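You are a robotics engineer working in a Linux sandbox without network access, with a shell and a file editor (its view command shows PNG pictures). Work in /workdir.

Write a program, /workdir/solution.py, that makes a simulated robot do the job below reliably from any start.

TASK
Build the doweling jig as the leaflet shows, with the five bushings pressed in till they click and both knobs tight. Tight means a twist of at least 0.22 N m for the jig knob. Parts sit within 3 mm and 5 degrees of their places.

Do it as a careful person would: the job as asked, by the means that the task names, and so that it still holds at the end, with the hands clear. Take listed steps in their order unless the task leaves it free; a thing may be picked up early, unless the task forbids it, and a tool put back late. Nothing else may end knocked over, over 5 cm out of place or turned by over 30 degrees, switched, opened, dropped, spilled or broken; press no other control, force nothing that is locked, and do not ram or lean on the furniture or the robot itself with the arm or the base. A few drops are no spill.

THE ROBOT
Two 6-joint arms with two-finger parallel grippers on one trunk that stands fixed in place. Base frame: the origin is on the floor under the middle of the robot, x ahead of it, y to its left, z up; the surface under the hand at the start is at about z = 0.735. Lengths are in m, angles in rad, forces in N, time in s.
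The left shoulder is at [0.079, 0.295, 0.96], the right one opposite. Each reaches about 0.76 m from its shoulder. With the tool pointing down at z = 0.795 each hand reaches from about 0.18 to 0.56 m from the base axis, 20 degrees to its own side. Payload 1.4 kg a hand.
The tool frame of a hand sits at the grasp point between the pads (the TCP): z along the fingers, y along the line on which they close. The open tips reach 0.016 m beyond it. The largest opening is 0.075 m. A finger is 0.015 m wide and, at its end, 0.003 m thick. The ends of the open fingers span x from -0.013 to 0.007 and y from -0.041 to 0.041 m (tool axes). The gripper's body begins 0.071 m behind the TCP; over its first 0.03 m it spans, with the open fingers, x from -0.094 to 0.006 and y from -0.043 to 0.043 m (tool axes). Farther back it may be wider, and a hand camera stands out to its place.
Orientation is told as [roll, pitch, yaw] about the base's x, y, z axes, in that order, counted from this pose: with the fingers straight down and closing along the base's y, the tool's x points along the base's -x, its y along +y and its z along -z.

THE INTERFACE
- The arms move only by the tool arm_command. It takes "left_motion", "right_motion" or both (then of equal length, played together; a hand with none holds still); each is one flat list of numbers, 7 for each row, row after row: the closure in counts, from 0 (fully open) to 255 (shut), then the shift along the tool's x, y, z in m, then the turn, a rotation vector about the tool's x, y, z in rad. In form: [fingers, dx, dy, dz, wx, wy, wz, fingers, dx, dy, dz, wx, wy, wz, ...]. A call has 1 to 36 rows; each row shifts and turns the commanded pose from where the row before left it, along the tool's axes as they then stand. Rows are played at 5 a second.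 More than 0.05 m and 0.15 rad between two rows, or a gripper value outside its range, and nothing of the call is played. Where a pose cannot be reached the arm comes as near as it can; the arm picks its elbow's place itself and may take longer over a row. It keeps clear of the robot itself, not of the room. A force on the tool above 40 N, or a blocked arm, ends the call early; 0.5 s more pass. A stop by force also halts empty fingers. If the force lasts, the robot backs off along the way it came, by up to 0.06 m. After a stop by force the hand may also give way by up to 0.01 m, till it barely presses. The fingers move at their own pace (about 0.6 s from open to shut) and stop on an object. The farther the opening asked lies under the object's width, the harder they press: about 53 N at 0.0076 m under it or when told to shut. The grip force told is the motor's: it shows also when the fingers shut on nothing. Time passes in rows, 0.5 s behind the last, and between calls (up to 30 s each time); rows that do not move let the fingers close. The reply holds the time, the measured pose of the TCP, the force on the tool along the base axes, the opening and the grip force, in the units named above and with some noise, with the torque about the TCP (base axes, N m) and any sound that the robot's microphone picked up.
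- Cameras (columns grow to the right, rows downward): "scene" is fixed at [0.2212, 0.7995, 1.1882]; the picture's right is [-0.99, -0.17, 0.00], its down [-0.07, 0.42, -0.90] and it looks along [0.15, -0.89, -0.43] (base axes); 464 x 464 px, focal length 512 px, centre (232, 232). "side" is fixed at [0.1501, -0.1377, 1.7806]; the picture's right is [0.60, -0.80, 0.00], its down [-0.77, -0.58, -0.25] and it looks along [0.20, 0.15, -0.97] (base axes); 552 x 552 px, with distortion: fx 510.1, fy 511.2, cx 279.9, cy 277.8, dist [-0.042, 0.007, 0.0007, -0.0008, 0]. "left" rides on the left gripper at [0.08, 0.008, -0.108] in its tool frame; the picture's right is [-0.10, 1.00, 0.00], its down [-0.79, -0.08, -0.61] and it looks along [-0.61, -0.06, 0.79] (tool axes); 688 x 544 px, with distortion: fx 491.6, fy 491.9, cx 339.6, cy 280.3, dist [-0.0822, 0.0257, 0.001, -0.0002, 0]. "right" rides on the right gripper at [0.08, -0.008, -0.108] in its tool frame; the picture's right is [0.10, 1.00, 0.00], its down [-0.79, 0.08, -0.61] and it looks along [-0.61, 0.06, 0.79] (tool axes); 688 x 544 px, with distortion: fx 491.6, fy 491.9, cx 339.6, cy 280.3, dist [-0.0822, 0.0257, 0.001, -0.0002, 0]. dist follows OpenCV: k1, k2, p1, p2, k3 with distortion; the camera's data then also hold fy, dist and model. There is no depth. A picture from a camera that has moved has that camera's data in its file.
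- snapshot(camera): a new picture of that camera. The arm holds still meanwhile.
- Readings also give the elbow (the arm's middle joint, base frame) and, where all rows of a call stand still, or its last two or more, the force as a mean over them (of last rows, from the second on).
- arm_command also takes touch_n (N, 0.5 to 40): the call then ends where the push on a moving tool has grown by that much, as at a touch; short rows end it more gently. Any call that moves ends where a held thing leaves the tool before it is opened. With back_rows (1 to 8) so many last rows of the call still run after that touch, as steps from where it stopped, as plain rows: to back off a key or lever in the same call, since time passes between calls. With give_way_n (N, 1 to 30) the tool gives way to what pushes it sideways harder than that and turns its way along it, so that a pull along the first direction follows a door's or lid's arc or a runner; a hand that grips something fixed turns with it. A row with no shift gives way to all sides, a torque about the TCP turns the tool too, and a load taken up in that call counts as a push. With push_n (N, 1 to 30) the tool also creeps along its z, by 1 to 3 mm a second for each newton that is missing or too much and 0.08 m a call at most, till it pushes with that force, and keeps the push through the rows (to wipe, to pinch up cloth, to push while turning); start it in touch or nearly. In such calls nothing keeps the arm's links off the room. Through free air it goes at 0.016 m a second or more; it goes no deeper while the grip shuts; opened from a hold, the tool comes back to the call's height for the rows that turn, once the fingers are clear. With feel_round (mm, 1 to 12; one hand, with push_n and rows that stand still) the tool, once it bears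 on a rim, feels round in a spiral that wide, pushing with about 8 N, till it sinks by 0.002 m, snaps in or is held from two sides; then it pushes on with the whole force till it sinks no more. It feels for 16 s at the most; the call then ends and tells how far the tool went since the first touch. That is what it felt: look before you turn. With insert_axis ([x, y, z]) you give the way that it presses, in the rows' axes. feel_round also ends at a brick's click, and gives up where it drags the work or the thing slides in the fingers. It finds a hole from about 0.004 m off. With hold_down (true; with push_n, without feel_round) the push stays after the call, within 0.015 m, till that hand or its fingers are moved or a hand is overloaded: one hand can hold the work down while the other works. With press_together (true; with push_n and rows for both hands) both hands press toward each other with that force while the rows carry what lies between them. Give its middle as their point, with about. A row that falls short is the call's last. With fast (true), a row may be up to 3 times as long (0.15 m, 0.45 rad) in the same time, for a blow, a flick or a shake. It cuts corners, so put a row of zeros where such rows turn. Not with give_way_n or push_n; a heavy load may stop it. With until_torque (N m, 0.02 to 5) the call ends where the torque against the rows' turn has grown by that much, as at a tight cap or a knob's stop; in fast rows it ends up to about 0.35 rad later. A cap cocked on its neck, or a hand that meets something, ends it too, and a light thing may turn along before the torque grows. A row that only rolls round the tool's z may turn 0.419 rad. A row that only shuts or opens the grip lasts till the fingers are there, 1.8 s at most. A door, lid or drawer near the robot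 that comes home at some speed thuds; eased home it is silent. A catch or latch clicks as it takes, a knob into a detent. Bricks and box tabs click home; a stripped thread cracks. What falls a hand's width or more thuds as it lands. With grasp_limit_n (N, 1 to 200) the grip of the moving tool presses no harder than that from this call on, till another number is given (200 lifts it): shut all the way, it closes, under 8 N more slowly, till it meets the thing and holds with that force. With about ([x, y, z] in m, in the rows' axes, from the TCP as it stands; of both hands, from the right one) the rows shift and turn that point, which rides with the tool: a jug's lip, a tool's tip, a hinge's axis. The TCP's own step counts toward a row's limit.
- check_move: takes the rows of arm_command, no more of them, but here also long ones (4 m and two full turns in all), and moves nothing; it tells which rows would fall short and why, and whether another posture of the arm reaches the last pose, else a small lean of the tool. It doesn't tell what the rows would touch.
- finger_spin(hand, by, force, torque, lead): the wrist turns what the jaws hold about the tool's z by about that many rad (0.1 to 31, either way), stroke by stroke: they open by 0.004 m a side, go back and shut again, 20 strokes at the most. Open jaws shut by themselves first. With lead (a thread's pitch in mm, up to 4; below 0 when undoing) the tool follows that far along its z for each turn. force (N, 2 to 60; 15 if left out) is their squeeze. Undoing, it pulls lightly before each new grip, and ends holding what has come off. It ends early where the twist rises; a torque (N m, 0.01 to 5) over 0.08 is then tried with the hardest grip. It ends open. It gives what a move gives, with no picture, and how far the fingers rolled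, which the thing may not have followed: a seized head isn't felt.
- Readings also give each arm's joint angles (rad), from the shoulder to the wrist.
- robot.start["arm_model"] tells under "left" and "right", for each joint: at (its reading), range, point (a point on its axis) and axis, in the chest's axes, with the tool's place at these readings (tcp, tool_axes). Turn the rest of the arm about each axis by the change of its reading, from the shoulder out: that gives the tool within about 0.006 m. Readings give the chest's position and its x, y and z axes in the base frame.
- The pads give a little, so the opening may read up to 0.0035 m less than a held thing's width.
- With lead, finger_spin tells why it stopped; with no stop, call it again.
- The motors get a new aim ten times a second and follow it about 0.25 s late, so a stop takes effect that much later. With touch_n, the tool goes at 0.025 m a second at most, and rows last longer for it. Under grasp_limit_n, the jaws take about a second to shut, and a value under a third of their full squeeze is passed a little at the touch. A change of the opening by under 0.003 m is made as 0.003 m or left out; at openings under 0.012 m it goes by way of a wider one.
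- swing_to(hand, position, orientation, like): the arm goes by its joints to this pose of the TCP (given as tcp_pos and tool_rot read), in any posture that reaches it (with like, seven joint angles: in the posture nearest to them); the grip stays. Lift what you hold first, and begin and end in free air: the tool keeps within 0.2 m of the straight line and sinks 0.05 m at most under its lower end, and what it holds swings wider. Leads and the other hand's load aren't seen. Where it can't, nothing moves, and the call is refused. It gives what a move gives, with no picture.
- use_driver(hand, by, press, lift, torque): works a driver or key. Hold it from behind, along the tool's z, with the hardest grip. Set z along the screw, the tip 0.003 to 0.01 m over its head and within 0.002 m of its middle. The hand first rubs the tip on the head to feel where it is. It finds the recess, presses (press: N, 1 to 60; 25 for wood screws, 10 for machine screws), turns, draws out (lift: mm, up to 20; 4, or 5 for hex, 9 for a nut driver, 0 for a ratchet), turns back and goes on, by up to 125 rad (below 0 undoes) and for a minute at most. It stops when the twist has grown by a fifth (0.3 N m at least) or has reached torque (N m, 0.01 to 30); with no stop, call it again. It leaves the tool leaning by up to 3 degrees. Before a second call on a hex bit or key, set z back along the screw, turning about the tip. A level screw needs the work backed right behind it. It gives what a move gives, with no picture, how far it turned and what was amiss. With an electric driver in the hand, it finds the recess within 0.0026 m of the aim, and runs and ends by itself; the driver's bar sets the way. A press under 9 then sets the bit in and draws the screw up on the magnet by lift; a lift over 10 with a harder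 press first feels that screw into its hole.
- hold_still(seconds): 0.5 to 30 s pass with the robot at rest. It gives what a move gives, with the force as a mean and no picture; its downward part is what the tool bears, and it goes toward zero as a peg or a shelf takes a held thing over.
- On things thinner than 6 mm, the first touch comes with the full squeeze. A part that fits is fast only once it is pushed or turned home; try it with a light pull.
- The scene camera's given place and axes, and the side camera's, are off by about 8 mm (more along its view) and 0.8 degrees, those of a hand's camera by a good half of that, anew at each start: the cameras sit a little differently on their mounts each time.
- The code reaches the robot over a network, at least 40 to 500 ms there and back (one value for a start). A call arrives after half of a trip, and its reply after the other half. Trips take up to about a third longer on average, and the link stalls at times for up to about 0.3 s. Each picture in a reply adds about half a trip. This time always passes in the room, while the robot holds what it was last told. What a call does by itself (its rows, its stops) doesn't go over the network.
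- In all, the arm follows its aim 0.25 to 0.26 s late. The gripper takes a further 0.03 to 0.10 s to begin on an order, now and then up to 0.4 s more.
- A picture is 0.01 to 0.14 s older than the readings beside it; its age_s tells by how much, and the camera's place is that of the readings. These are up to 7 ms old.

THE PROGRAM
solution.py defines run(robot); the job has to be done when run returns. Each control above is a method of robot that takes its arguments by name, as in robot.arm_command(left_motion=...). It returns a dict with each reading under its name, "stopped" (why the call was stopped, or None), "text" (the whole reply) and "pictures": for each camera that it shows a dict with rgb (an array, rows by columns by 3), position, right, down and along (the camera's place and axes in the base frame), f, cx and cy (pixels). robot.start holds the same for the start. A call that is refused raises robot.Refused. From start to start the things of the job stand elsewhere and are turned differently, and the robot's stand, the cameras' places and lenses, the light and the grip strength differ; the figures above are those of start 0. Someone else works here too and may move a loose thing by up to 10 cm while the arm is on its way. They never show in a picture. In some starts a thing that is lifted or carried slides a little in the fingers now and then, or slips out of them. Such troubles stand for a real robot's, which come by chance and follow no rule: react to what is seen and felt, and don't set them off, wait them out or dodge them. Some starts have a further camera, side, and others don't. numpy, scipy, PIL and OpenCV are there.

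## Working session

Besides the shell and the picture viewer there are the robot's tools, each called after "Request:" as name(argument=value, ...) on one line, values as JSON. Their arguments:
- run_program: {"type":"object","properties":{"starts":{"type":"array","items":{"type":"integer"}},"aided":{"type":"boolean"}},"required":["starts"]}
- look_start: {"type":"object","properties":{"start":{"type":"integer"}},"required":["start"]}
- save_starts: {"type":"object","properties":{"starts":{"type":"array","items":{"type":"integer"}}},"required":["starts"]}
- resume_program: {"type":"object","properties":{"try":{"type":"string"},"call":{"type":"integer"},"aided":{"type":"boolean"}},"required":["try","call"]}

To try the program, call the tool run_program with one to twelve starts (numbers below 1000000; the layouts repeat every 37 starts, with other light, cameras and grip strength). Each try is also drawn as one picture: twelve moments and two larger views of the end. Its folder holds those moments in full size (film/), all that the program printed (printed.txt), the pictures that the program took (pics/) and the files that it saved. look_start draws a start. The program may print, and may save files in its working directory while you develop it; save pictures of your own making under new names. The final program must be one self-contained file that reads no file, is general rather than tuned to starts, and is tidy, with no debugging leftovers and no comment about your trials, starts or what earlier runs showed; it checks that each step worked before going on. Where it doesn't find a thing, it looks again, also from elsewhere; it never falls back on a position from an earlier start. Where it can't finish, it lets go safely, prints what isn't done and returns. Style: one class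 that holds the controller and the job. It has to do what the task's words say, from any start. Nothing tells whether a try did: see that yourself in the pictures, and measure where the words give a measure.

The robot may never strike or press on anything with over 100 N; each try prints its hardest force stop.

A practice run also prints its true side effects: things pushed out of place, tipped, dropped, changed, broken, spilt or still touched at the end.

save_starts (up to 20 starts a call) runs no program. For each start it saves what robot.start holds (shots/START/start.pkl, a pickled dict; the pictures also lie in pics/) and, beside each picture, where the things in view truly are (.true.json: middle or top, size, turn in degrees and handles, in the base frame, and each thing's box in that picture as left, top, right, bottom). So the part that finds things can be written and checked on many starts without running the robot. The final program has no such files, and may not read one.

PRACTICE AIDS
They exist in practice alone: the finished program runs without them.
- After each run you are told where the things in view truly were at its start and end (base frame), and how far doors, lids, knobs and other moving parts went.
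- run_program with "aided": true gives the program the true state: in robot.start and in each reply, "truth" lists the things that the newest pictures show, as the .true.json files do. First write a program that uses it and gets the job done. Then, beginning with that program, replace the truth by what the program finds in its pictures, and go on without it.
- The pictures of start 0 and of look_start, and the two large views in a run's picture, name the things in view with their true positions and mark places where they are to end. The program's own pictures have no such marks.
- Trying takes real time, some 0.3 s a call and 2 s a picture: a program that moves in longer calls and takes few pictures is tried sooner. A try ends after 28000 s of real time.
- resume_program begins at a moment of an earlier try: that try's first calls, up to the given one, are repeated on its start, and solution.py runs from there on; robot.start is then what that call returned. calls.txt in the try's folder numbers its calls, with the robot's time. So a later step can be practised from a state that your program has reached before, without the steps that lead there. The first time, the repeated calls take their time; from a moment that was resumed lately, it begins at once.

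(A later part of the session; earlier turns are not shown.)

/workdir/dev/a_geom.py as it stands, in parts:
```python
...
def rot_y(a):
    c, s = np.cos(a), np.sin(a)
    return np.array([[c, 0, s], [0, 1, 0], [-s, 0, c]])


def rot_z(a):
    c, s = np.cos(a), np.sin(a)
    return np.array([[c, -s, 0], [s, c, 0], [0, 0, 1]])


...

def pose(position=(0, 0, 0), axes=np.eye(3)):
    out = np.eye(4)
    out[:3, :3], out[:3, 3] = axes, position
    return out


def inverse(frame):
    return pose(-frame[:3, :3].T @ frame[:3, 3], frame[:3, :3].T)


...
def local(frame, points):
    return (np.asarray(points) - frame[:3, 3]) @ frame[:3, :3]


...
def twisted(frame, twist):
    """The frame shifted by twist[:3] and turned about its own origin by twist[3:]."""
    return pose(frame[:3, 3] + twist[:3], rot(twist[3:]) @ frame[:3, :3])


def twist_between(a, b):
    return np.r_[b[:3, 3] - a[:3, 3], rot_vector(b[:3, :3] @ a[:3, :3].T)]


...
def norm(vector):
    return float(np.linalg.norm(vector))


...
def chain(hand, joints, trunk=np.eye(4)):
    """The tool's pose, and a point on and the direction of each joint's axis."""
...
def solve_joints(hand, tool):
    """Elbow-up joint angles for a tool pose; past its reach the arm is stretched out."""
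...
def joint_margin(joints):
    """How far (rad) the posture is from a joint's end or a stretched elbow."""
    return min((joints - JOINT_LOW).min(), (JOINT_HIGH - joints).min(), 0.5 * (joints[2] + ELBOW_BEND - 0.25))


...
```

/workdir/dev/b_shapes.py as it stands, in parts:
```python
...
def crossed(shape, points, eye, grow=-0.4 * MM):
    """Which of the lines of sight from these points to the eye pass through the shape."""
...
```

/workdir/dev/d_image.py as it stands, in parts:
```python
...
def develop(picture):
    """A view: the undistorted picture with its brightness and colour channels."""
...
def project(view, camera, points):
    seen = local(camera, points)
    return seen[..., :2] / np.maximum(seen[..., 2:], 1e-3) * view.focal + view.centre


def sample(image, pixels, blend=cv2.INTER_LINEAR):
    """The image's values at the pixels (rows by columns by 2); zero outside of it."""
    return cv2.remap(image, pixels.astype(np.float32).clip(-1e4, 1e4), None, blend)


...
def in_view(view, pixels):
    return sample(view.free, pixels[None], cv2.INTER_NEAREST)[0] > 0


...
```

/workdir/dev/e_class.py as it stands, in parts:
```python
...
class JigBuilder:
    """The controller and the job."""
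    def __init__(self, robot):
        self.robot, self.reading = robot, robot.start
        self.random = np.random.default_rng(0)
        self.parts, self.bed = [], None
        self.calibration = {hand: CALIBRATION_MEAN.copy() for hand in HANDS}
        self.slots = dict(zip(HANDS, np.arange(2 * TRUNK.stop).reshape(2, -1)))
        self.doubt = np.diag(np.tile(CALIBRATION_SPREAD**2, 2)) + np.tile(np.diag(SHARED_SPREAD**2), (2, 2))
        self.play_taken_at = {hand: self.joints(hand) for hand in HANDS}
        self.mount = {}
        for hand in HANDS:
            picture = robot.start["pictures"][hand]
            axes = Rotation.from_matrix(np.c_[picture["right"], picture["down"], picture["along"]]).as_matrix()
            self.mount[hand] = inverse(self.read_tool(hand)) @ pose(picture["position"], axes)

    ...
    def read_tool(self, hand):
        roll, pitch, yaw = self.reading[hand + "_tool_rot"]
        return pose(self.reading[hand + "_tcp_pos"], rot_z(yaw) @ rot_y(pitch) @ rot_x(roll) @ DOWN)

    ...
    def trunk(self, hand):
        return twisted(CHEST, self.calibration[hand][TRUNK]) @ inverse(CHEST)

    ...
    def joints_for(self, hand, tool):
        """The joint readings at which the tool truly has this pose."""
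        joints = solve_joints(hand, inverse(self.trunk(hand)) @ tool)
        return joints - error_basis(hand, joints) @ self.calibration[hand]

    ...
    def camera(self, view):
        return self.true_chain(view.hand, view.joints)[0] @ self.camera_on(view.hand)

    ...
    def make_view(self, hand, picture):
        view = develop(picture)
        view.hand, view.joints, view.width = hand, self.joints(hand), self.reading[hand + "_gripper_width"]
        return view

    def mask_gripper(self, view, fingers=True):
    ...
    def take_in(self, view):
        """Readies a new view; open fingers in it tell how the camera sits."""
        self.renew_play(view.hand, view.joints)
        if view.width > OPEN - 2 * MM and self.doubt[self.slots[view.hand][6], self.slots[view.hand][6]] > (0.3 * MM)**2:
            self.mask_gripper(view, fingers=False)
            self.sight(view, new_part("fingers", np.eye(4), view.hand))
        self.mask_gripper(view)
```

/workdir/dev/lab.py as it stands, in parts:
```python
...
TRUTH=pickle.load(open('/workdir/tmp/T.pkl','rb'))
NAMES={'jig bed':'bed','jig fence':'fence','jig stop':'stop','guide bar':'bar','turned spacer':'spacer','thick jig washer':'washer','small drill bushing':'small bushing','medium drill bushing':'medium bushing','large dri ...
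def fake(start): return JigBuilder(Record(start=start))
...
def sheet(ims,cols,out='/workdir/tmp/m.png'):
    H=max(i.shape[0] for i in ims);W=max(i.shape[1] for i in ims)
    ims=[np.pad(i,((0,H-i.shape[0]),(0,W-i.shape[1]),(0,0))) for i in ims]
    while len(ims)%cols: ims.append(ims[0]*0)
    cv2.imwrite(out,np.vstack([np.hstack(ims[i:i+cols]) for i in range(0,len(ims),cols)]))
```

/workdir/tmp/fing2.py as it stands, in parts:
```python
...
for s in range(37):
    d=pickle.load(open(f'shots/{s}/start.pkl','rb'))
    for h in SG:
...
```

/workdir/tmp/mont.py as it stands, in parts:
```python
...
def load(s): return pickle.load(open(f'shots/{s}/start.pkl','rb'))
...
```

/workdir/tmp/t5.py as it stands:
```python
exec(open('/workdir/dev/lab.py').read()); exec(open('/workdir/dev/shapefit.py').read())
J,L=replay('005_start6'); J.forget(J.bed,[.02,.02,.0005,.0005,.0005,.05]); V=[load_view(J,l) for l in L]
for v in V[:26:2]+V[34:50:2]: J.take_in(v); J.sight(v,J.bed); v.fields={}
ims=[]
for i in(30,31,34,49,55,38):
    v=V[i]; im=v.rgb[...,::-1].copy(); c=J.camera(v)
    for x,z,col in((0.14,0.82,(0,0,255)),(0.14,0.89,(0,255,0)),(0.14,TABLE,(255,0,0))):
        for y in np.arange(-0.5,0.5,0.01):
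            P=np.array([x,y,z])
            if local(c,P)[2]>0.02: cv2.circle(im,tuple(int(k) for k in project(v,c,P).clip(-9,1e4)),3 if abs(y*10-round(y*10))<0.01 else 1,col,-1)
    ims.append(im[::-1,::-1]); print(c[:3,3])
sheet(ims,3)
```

View /workdir/tmp/m.png

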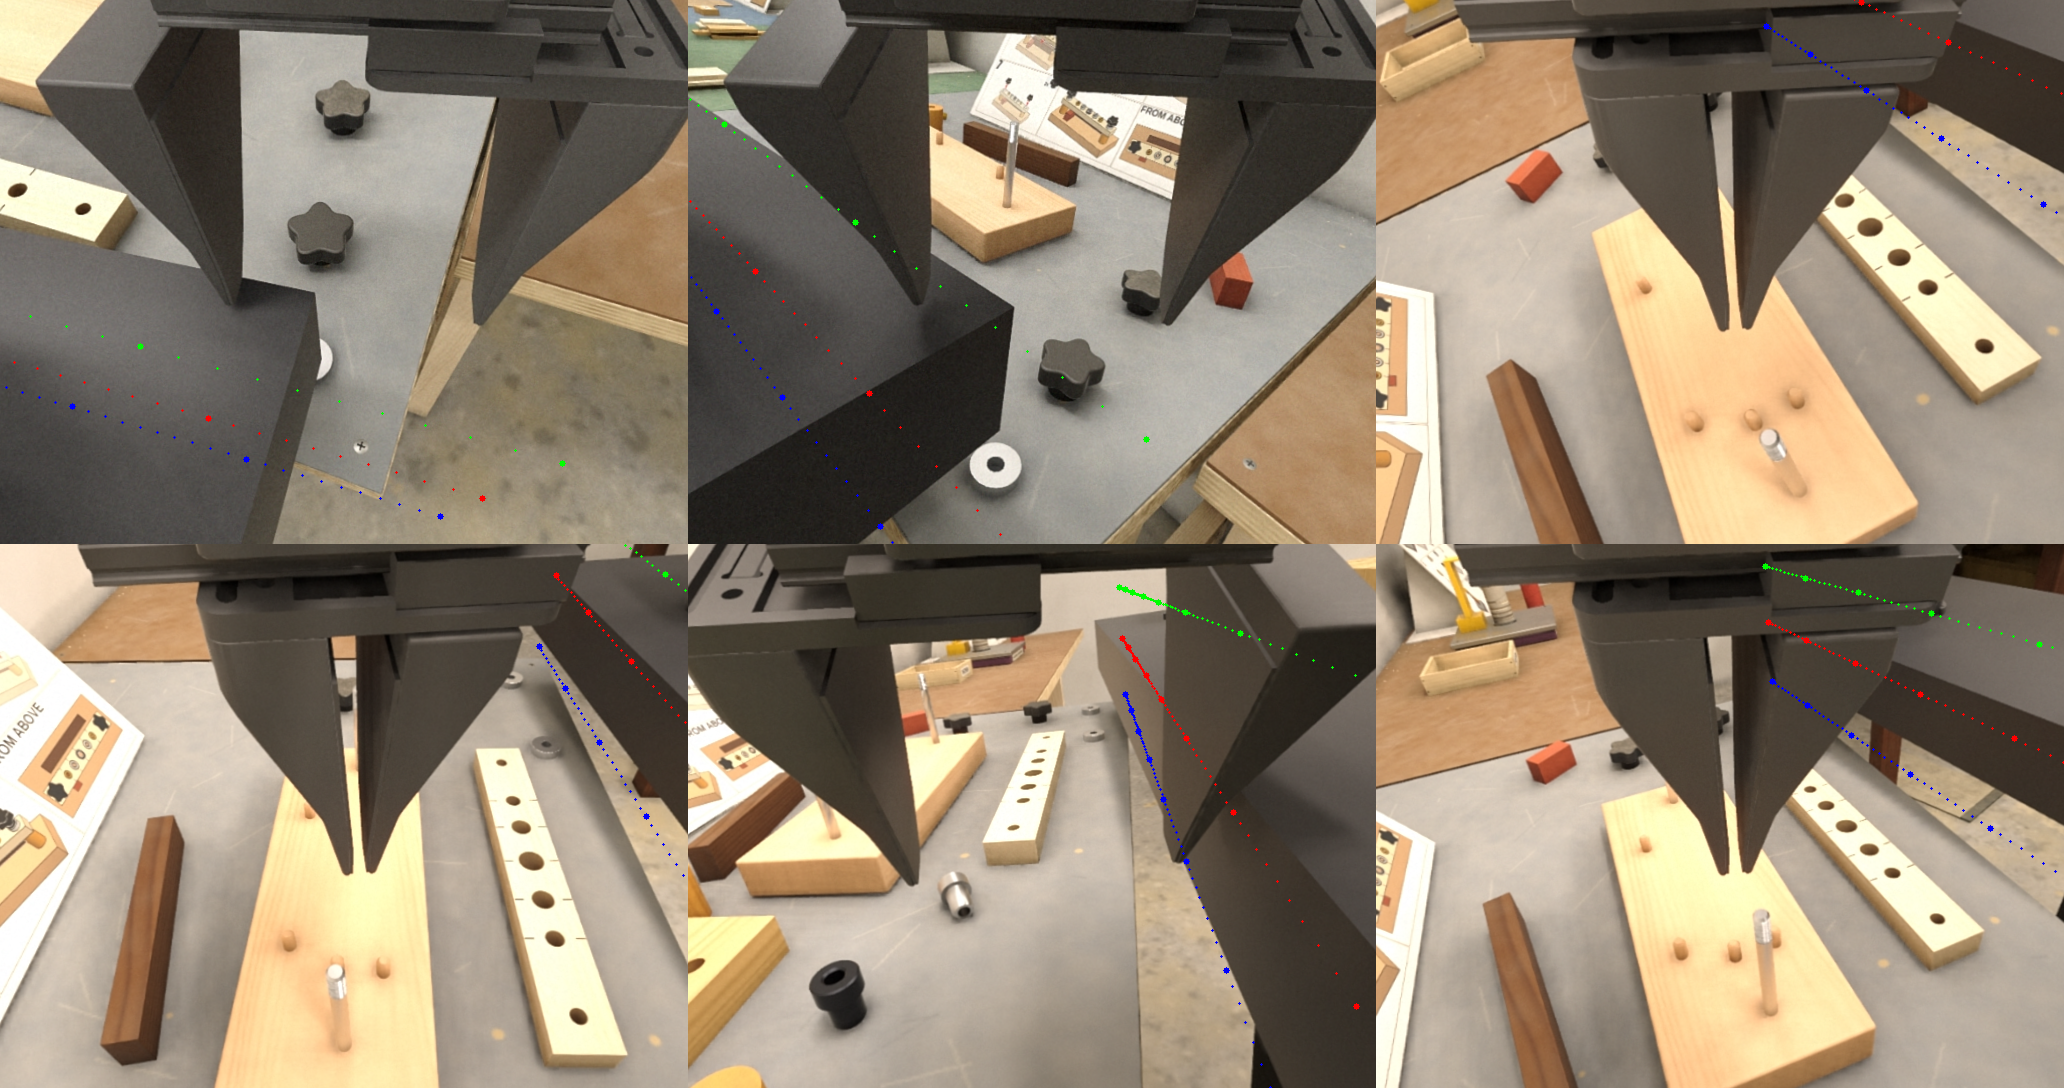

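```bash
cd /workdir; cat >> tmp/t5.py <<'E'
def tri(obs):
    A=np.zeros((3,3)); b=np.zeros(3)
    for i,u,w in obs:
        v=V[i]; c=J.camera(v); d=c[:3,:3]@np.r_[(np.array([687-u,543-w])-v.centre)/v.focal,1]; d/=norm(d); M=np.eye(3)-np.outer(d,d); A+=M; b+=M@c[:3,3]
    P=np.linalg.solve(A,b); return P/MM, local(J.trunk('right'),P)/MM
print(tri([(30,315,292),(31,325,308),(55,408,76)]),tri([(31,312,430),(55,410,124)]))
E
python3 tmp/t5.py | tail -1; python3 - <<'E'
import pickle,numpy as np
T=pickle.load(open('/workdir/tmp/T.pkl','rb'))
import collections
print(collections.Counter(t['name'] for s in T for t in T[s]))
print([t for s in (0,3,6) for t in T[s] if 'leaf' in t['name'] or 'card' in t['name']])
E
cat > tmp/lay2.py <<'E'
exec(open('/workdir/dev/lab.py').read())
ims=[]
for s in range(37):
    P=pickle.load(open(f'shots/{s}/start.pkl','rb'))['pictures']['side']; v=develop(P); c=pose(P['position'],np.c_[P['right'],P['down'],P['along']])
    X,Y=np.meshgrid(np.arange(0.9,0.1,-0.004),np.arange(0.5,-0.8,-0.004),indexing='ij')
    im=sample(v.rgb,project(v,c,np.dstack([X,Y,X*0+TABLE])))[...,::-1].copy()
    for x in(0.2,0.4,0.6,0.8):
        for y in np.arange(-0.6,0.5,0.2): cv2.circle(im,(int((0.5-y)/0.004),int((0.9-x)/0.004)),1,(255,0,255),-1)
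    cv2.putText(im,str(s),(3,15),0,0.5,(0,0,255)); ims.append(im)
sheet(ims[:36],6)
E
python3 tmp/lay2.py
```

```text
(array([ 179.56, -429.58,  856.78]), array([ 178.38, -430.13,  856.9 ])) (array([ 180.68, -428.62,  792.16]), array([ 178.73, -429.3 ,  792.27]))
Counter({'turned spacer': 74, 'thick jig washer': 74, 'small drill bushing': 74, 'medium drill bushing': 74, 'jig knob': 73, 'jig bed': 37, 'jig fence': 37, 'jig stop': 37, 'guide bar': 37, 'large drill bushing': 37, 'bushing holder': 26, 'raised panel': 6, 'knob stile': 6})
[]
```

View /workdir/tmp/m.png

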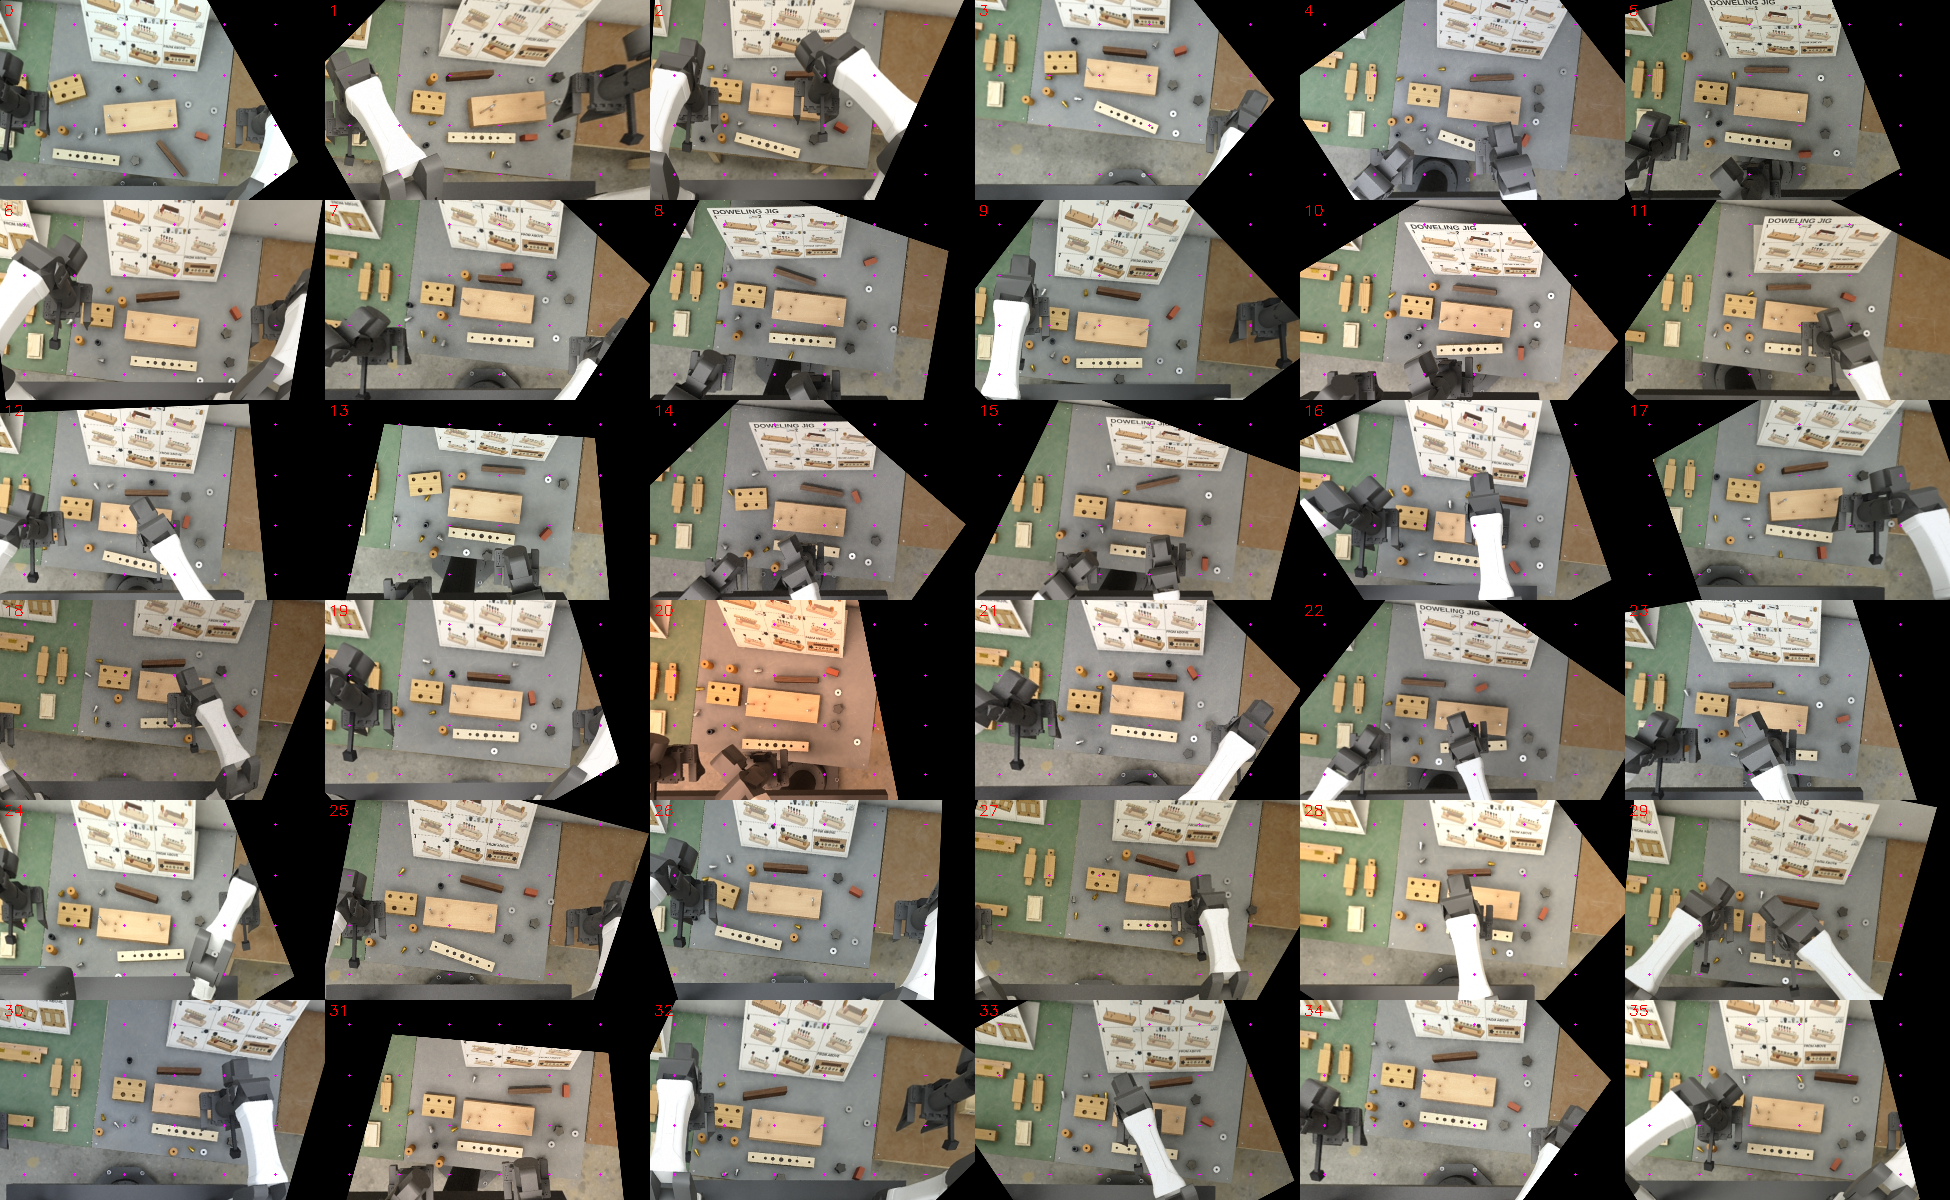

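```bash
cd /workdir
cat > tmp/surv.py <<'E'
exec(open('/workdir/dev/lab.py').read())
S=pickle.load(open('shots/6/start.pkl','rb')); J=fake(S); rng=np.random.default_rng(1)
V={h:J.make_view(h,S['pictures'][h]) for h in HANDS}
for h in HANDS: J.mask_gripper(V[h]); V[h].free=cv2.erode(V[h].free,np.ones((41,41),np.uint8))
X,Y=np.meshgrid(np.arange(0.18,0.745,0.02),np.arange(-0.62,0.36,0.02)); P=np.c_[X.ravel(),Y.ravel(),X.ravel()*0+0.745]
allp=np.array([t['centre'][:2] for s in TRUTH for t in TRUTH[s] if t['name'] in NAMES])
W=0.15+np.minimum((np.linalg.norm(P[:,None,:2]-allp[None],axis=2)<0.06).sum(1),3)/3
plate=[Record(kind='block',low=np.array([-0.2,-0.44,0.79]),high=np.array([0.19,0.44,0.86]))]
beds=np.array([[0.38,-0.14,.77],[0.45,-0.05,.77],[0.45,-0.22,.77],[0.54,-0.14,.77],[0.45,-0.14,.77]])
def tool(c): return pose(c[:3],rot_z(c[4])@rot_y(c[3])@DOWN)
def quality(h,c):
    t=tool(c)
    if joint_margin(solve_joints(h,t))<0.12: return None
    cam=t@J.mount[h]; e=cam[:3,3]
    if e[0]<0.2 and abs(e[1]-0.3*SIDE[h])<0.14 or e[0]<0.12: return None
    d=np.linalg.norm(e-P,axis=1); cs=(e[2]-P[:,2])/d
    q=in_view(V[h],project(V[h],cam,P))*(cs>0.6)*np.minimum(0.42/d*np.sqrt(cs),1.1)**2*~crossed(plate,P,e)
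    B=(beds[:,None]+np.array([[x,y,0] for x in(-.05,.05) for y in(-.13,-.05,.05,.13)])).reshape(-1,3)
    return q,in_view(V[h],project(V[h],cam,B)).mean()
def rand(h): return np.array([rng.uniform(.24,.46),SIDE[h]*rng.uniform(-0.1,.45)-0.1*rng.random(),rng.uniform(.93,1.04),rng.uniform(-.5,.3),rng.uniform(-2.2,2.2)])
N=6
def total(C,Q):
    q=np.sort([k[0] for k in Q],0)[::-1]; s=(W*(np.sqrt(q[0])*1.5+np.sqrt(q[1])+0.3*np.sqrt(q[2]))).sum()/W.sum()
    for a in(0,N):
        b=np.array([k[1] for k in Q[a:a+N]]); s+=0.25*b[0]+0.1*np.sort(b)[-3:].sum(); c=np.array(C[a:a+N])
        s+=0.05*np.sqrt((b*(c[:,4]-(b@c[:,4])/(b.sum()+1e-9))**2).sum())-0.012*abs(np.diff(c[:,4])).sum()-0.03*np.linalg.norm(np.diff(c[:,:3],axis=0),axis=1).sum()
    return s-sum(max(0,0.34-(C[i][1]-C[N+i][1]))*3 for i in range(N))
best=None
for rep in range(3):
    C=[];Q=[]
    for i in range(2*N):
        while True:
            c=rand(HANDS[i//N]); q=quality(HANDS[i//N],c)
            if q: C.append(c);Q.append(q);break
    cur=total(C,Q)
    for it in range(30000):
        i=rng.integers(2*N); h=HANDS[i//N]; C2,Q2=list(C),list(Q)
        if rng.random()<0.1: j=i//N*N+rng.integers(N); C2[i],C2[j],Q2[i],Q2[j]=C[j],C[i],Q[j],Q[i]
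        else:
            c=rand(h) if rng.random()<0.3 else np.clip(C[i]+rng.normal(size=5)*[.03,.03,.02,.08,.2]*rng.random(),[.24,-.55,.93,-.5,-2.2],[.46,.45,1.04,.3,2.2])
            c=np.round(c/[.01,.01,.01,.05,.1])*[.01,.01,.01,.05,.1]; q=quality(h,c)
            if not q: continue
            C2[i]=c;Q2[i]=q
        s=total(C2,Q2)
        if s>cur-0.004*(1-it/25000)*rng.exponential(): C,Q,cur=C2,Q2,s
    print(cur)
    if best is None or cur>best[0]: best=cur,C,Q
cur,C,Q=best
for c,q in zip(C,Q): print(c,q[1])
q=np.sort([k[0] for k in Q],0)[::-1]
for k in(0,1): print('\n'.join(''.join(str(min(9,int(x*9))) for x in r[::-1]) for r in q[k].reshape(X.shape).T[::-2]),'\n')
E
time python3 tmp/surv.py
```

```text
3.2553885773711673
3.2292137064818287
3.2963205412436083
[ 0.35  0.33  1.01 -0.35 -1.3 ] 0.95
[ 0.4   0.31  0.98  0.15 -1.3 ] 0.0
[ 0.36  0.19  1.03 -0.3  -1.3 ] 0.95
[ 0.36  0.09  1.01 -0.15 -1.2 ] 0.875
[ 0.46  0.08  0.97 -0.25  0.1 ] 0.225
[0.45 0.16 0.99 0.3  1.6 ] 0.05
[ 0.42 -0.39  0.98 -0.25  1.3 ] 0.9
[ 0.44 -0.29  0.98 -0.15  1.4 ] 0.85
[ 0.42 -0.16  1.    0.25 -1.6 ] 0.7
[ 0.46 -0.27  0.97 -0.05 -1.6 ] 0.25
[ 0.39 -0.41  0.97  0.05 -1.7 ] 0.0
[ 0.39 -0.39  0.99  0.25 -1.9 ] 0.05
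0400000033344444430023300000030000030044333000000
0035555664444444443333444443354444655544440000000
3444566677777775553354466666665877766555000000043
4776667788888887766667777777779998877766666555444
8888767799999988887778888887889999988888877666500
9999778899999999999989999998999999999999988774330
9999999999999999999999999999999999999999999444330
9999999999999988877669999999999999999999999987766
9999999999999999887766999999999999999999999987766
9999999999999999987766999999999999999999999988766
9999999799999979988776999998999999999999999987766
9999998889999769988766999998899999999999998776665
0999988778888766887766888888788999999999990006000
0988877766544665877665777777766888889998887700000
0000766655544455576655544433335550777777776650000 

0000000000000000000000000000000000000000000000000
0000000040000003222002333000034400000000000000000
0000455335555654442233445556554555500000000000000
0445556666777775444445555666668866677600066555444
0556654478888865555406665677759977888877776665500
6778665599999976665448776778569988998988877740000
7788899999999977766459867789989889999999955000000
7788999887777965554455667889998899999999965544330
7788999987767766554455667889998899999999998877665
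6778087787768766555455667889998899999999998877660
0000088066558746655444557786677899989999998877600
0000008766554446555443566778667899879660980000600
0000077776554430554444555667776788779955400000000
0005667665500433554444555564556600008884443000000
0000000655444333344433332200002000000006000000000 

real	1m3.958s
user	1m3.521s
sys	0m0.147s
```

```bash
cd /workdir; df -h . | tail -1; python3 -c "
import pickle
print([(l['tag'],l['w']) for l in pickle.load(open('runs/006_start3/log.pkl','rb'))[:6]])"; head -c 700 runs/006_start3/calls.txt; cat runs/006_start3/pics/0*_left.json | head -c 600
cat > dev/g_move.py <<'E'

    # ------------------------------------------------------------ moving

    def call(self, control, **arguments):
        self.reading = getattr(self.robot, control)(**arguments)
        return self.reading["stopped"]

    def rows(self, hand, stops, step=0.045, straight=True):
        """Rows that lead the tool from where it is through these true poses, straight or by its joints."""
        here, joints, rows = self.read_tool(hand), self.joints(hand), []
        for stop in stops:
            aim = self.joints_for(hand, stop)
            start, whole = here, twist_between(here, chain(hand, aim)[0])
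            count = int(max(norm(whole[:3]) / step, norm(whole[3:]) / (3.1 * step))) + 1
            while True:
                shares = np.arange(1, count + 1) / count
                way = [here] + [twisted(start, whole * s) if straight else chain(hand, joints + (aim - joints) * s)[0]
                                for s in shares]
                steps = np.array([twist_between(np.eye(4), inverse(a) @ b) for a, b in zip(way, way[1:])])
                if (np.linalg.norm(steps.reshape(-1, 2, 3), axis=2) < (0.049, 0.148)).all():
                    break
                count += 1
            rows += steps.tolist()
            here, joints = way[-1], aim
        return rows

    def play(self, rows, rest=1, **options):
        """Plays rows ({hand: rows}) and a few still ones behind them. Returns why it stopped early, or None."""
        count = max(map(len, rows.values())) + rest
        for first in range(0, count, 36):
            motions = {hand + "_motion": [float(number) for row in (own + [[0] * 6] * count)[:count][first:first + 36]
                                          for number in (self.closure[hand], *row)] for hand, own in rows.items()}
            if self.call("arm_command", **motions, **options):
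                return self.reading["stopped"]

    def look(self, hand):
        view = self.make_view(hand, self.robot.snapshot(camera=hand)["pictures"][hand])
        self.take_in(view)
        return view
E
cat > dev/z_dev.py <<'E'


# ==== development only ====
import pickle as _pk, time as _time, os as _os
np.set_printoptions(precision=2, suppress=True, linewidth=170)
class Spy:
    def __init__(s, robot):
        s.r=robot; s.start=robot.start; s.Refused=robot.Refused; s.n=0; s.f=open('log.pkl','wb'); s.put('start',{},robot.start); s.truth=robot.start.get('truth')
    def put(s,name,kw,o):
        o=dict(o); o['pictures']={k:{a:b for a,b in p.items() if a!='rgb'} for k,p in o.get('pictures',{}).items()}
        _pk.dump((s.n,name,kw,o),s.f); s.f.flush()
    def __getattr__(s,name):
        def f(**kw):
            o=getattr(s.r,name)(**kw); s.n+=1; s.put(name,kw,o)
            if o.get('truth'): s.truth=o['truth']
            return o
        return f
E
cat > dev/x_survey.py <<'E'
SURVEY = {
    "left": ((0.35, 0.33, 1.01, -0.35, -1.3), (0.4, 0.31, 0.98, 0.15, -1.3), (0.36, 0.19, 1.03, -0.3, -1.3),
             (0.36, 0.09, 1.01, -0.15, -1.2), (0.46, 0.08, 0.97, -0.25, 0.1), (0.45, 0.16, 0.99, 0.3, 1.6)),
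    "right": ((0.42, -0.39, 0.98, -0.25, 1.3), (0.44, -0.29, 0.98, -0.15, 1.4), (0.42, -0.16, 1.0, 0.25, -1.6),
              (0.46, -0.27, 0.97, -0.05, -1.6), (0.39, -0.41, 0.97, 0.05, -1.7), (0.39, -0.39, 0.99, 0.25, -1.9)),
}
def run(robot):
    J=JigBuilder(Spy(robot)); J.closure={h:0 for h in HANDS}
    for i in range(6):
        st=J.play({h:J.rows(h,[pose(c[:3],rot_z(c[4])@rot_y(c[3])@DOWN)],straight=False) for h in HANDS for c in [SURVEY[h][i]]},rest=2)
        e=max(norm(J.read_tool(h)[:3,3]-SURVEY[h][i][:3]) for h in HANDS)
        if st or e>0.015: print(i,st,e)
        for h in HANDS: J.robot.snapshot(camera=h)
    print(J.reading['t'])
E
cat > mk.sh <<'E'
#!/bin/bash
# mk.sh [x_name]: core + dev helpers + experiment
cd /workdir; cat dev/[a-m]_*.py dev/z_dev.py dev/$1.py > solution.py; python3 -m py_compile solution.py
E
./mk.sh x_survey
```

```text
/dev/vda        252G  1.9G   80G   3% /
[('fing0', 0.0749), ('fing0', 0.0749), ('fing128', 0.037), ('fing128', 0.037), ('fing255', 0.0), ('fing255', 0.0)]
1 2.3 s arm_command
2 4.2 s arm_command
3 5.7 s arm_command
4 5.8 s snapshot
5 7.4 s arm_command
6 7.6 s snapshot
7 9.8 s arm_command
8 9.9 s snapshot
9 11.7 s arm_command
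10 11.9 s snapshot
11 13.7 s arm_command
12 13.9 s snapshot
13 15.7 s arm_command
14 15.8 s snapshot
15 17.8 s arm_command
16 21.7 s arm_command
17 21.9 s snapshot
18 25.2 s arm_command
19 25.4 s snapshot
20 30.0 s arm_command
21 30.2 s snapshot
22 32.8 s arm_command
23 33.0 s snapshot
24 36.7 s arm_command
25 37.8 s arm_command
26 38.9 s arm_command
27 40.0 s arm_command
28 41.1 s arm_command
29 42.1 s arm_command
30 43.2 s arm_command
31 44.3 s arm_command
32 45.4 s arm_command
33 46.5 s arm_command
34 47.5 s arm_command{"position": [0.167, 0.4862, 1.0951], "right": [0.0998, 0.9949, 0.0149], "down": [0.789, -0.0882, 0.6079], "along": [0.6061, -0.0489, -0.7939], "f": 491.6, "cx": 339.6, "cy": 280.3, "fy": 491.9, "dist": [-0.0822, 0.0257, 0.001, -0.0002, 0], "model": "radial", "age_s": 0.036}{"position": [0.2882, 0.2115, 1.0516], "right": [0.0977, 0.9948, 0.0275], "down": [0.5724, -0.0788, 0.8162], "along": [0.8142, -0.0641, -0.5771], "f": 491.6, "cx": 339.6, "cy": 280.3, "fy": 491.9, "dist": [-0.0822, 0.0257, 0.001, -0.0002, 0], "model": "radial", "age_s": 0.02}{"position": [0.2884, 0.2119, 1.0517], "right": [
```

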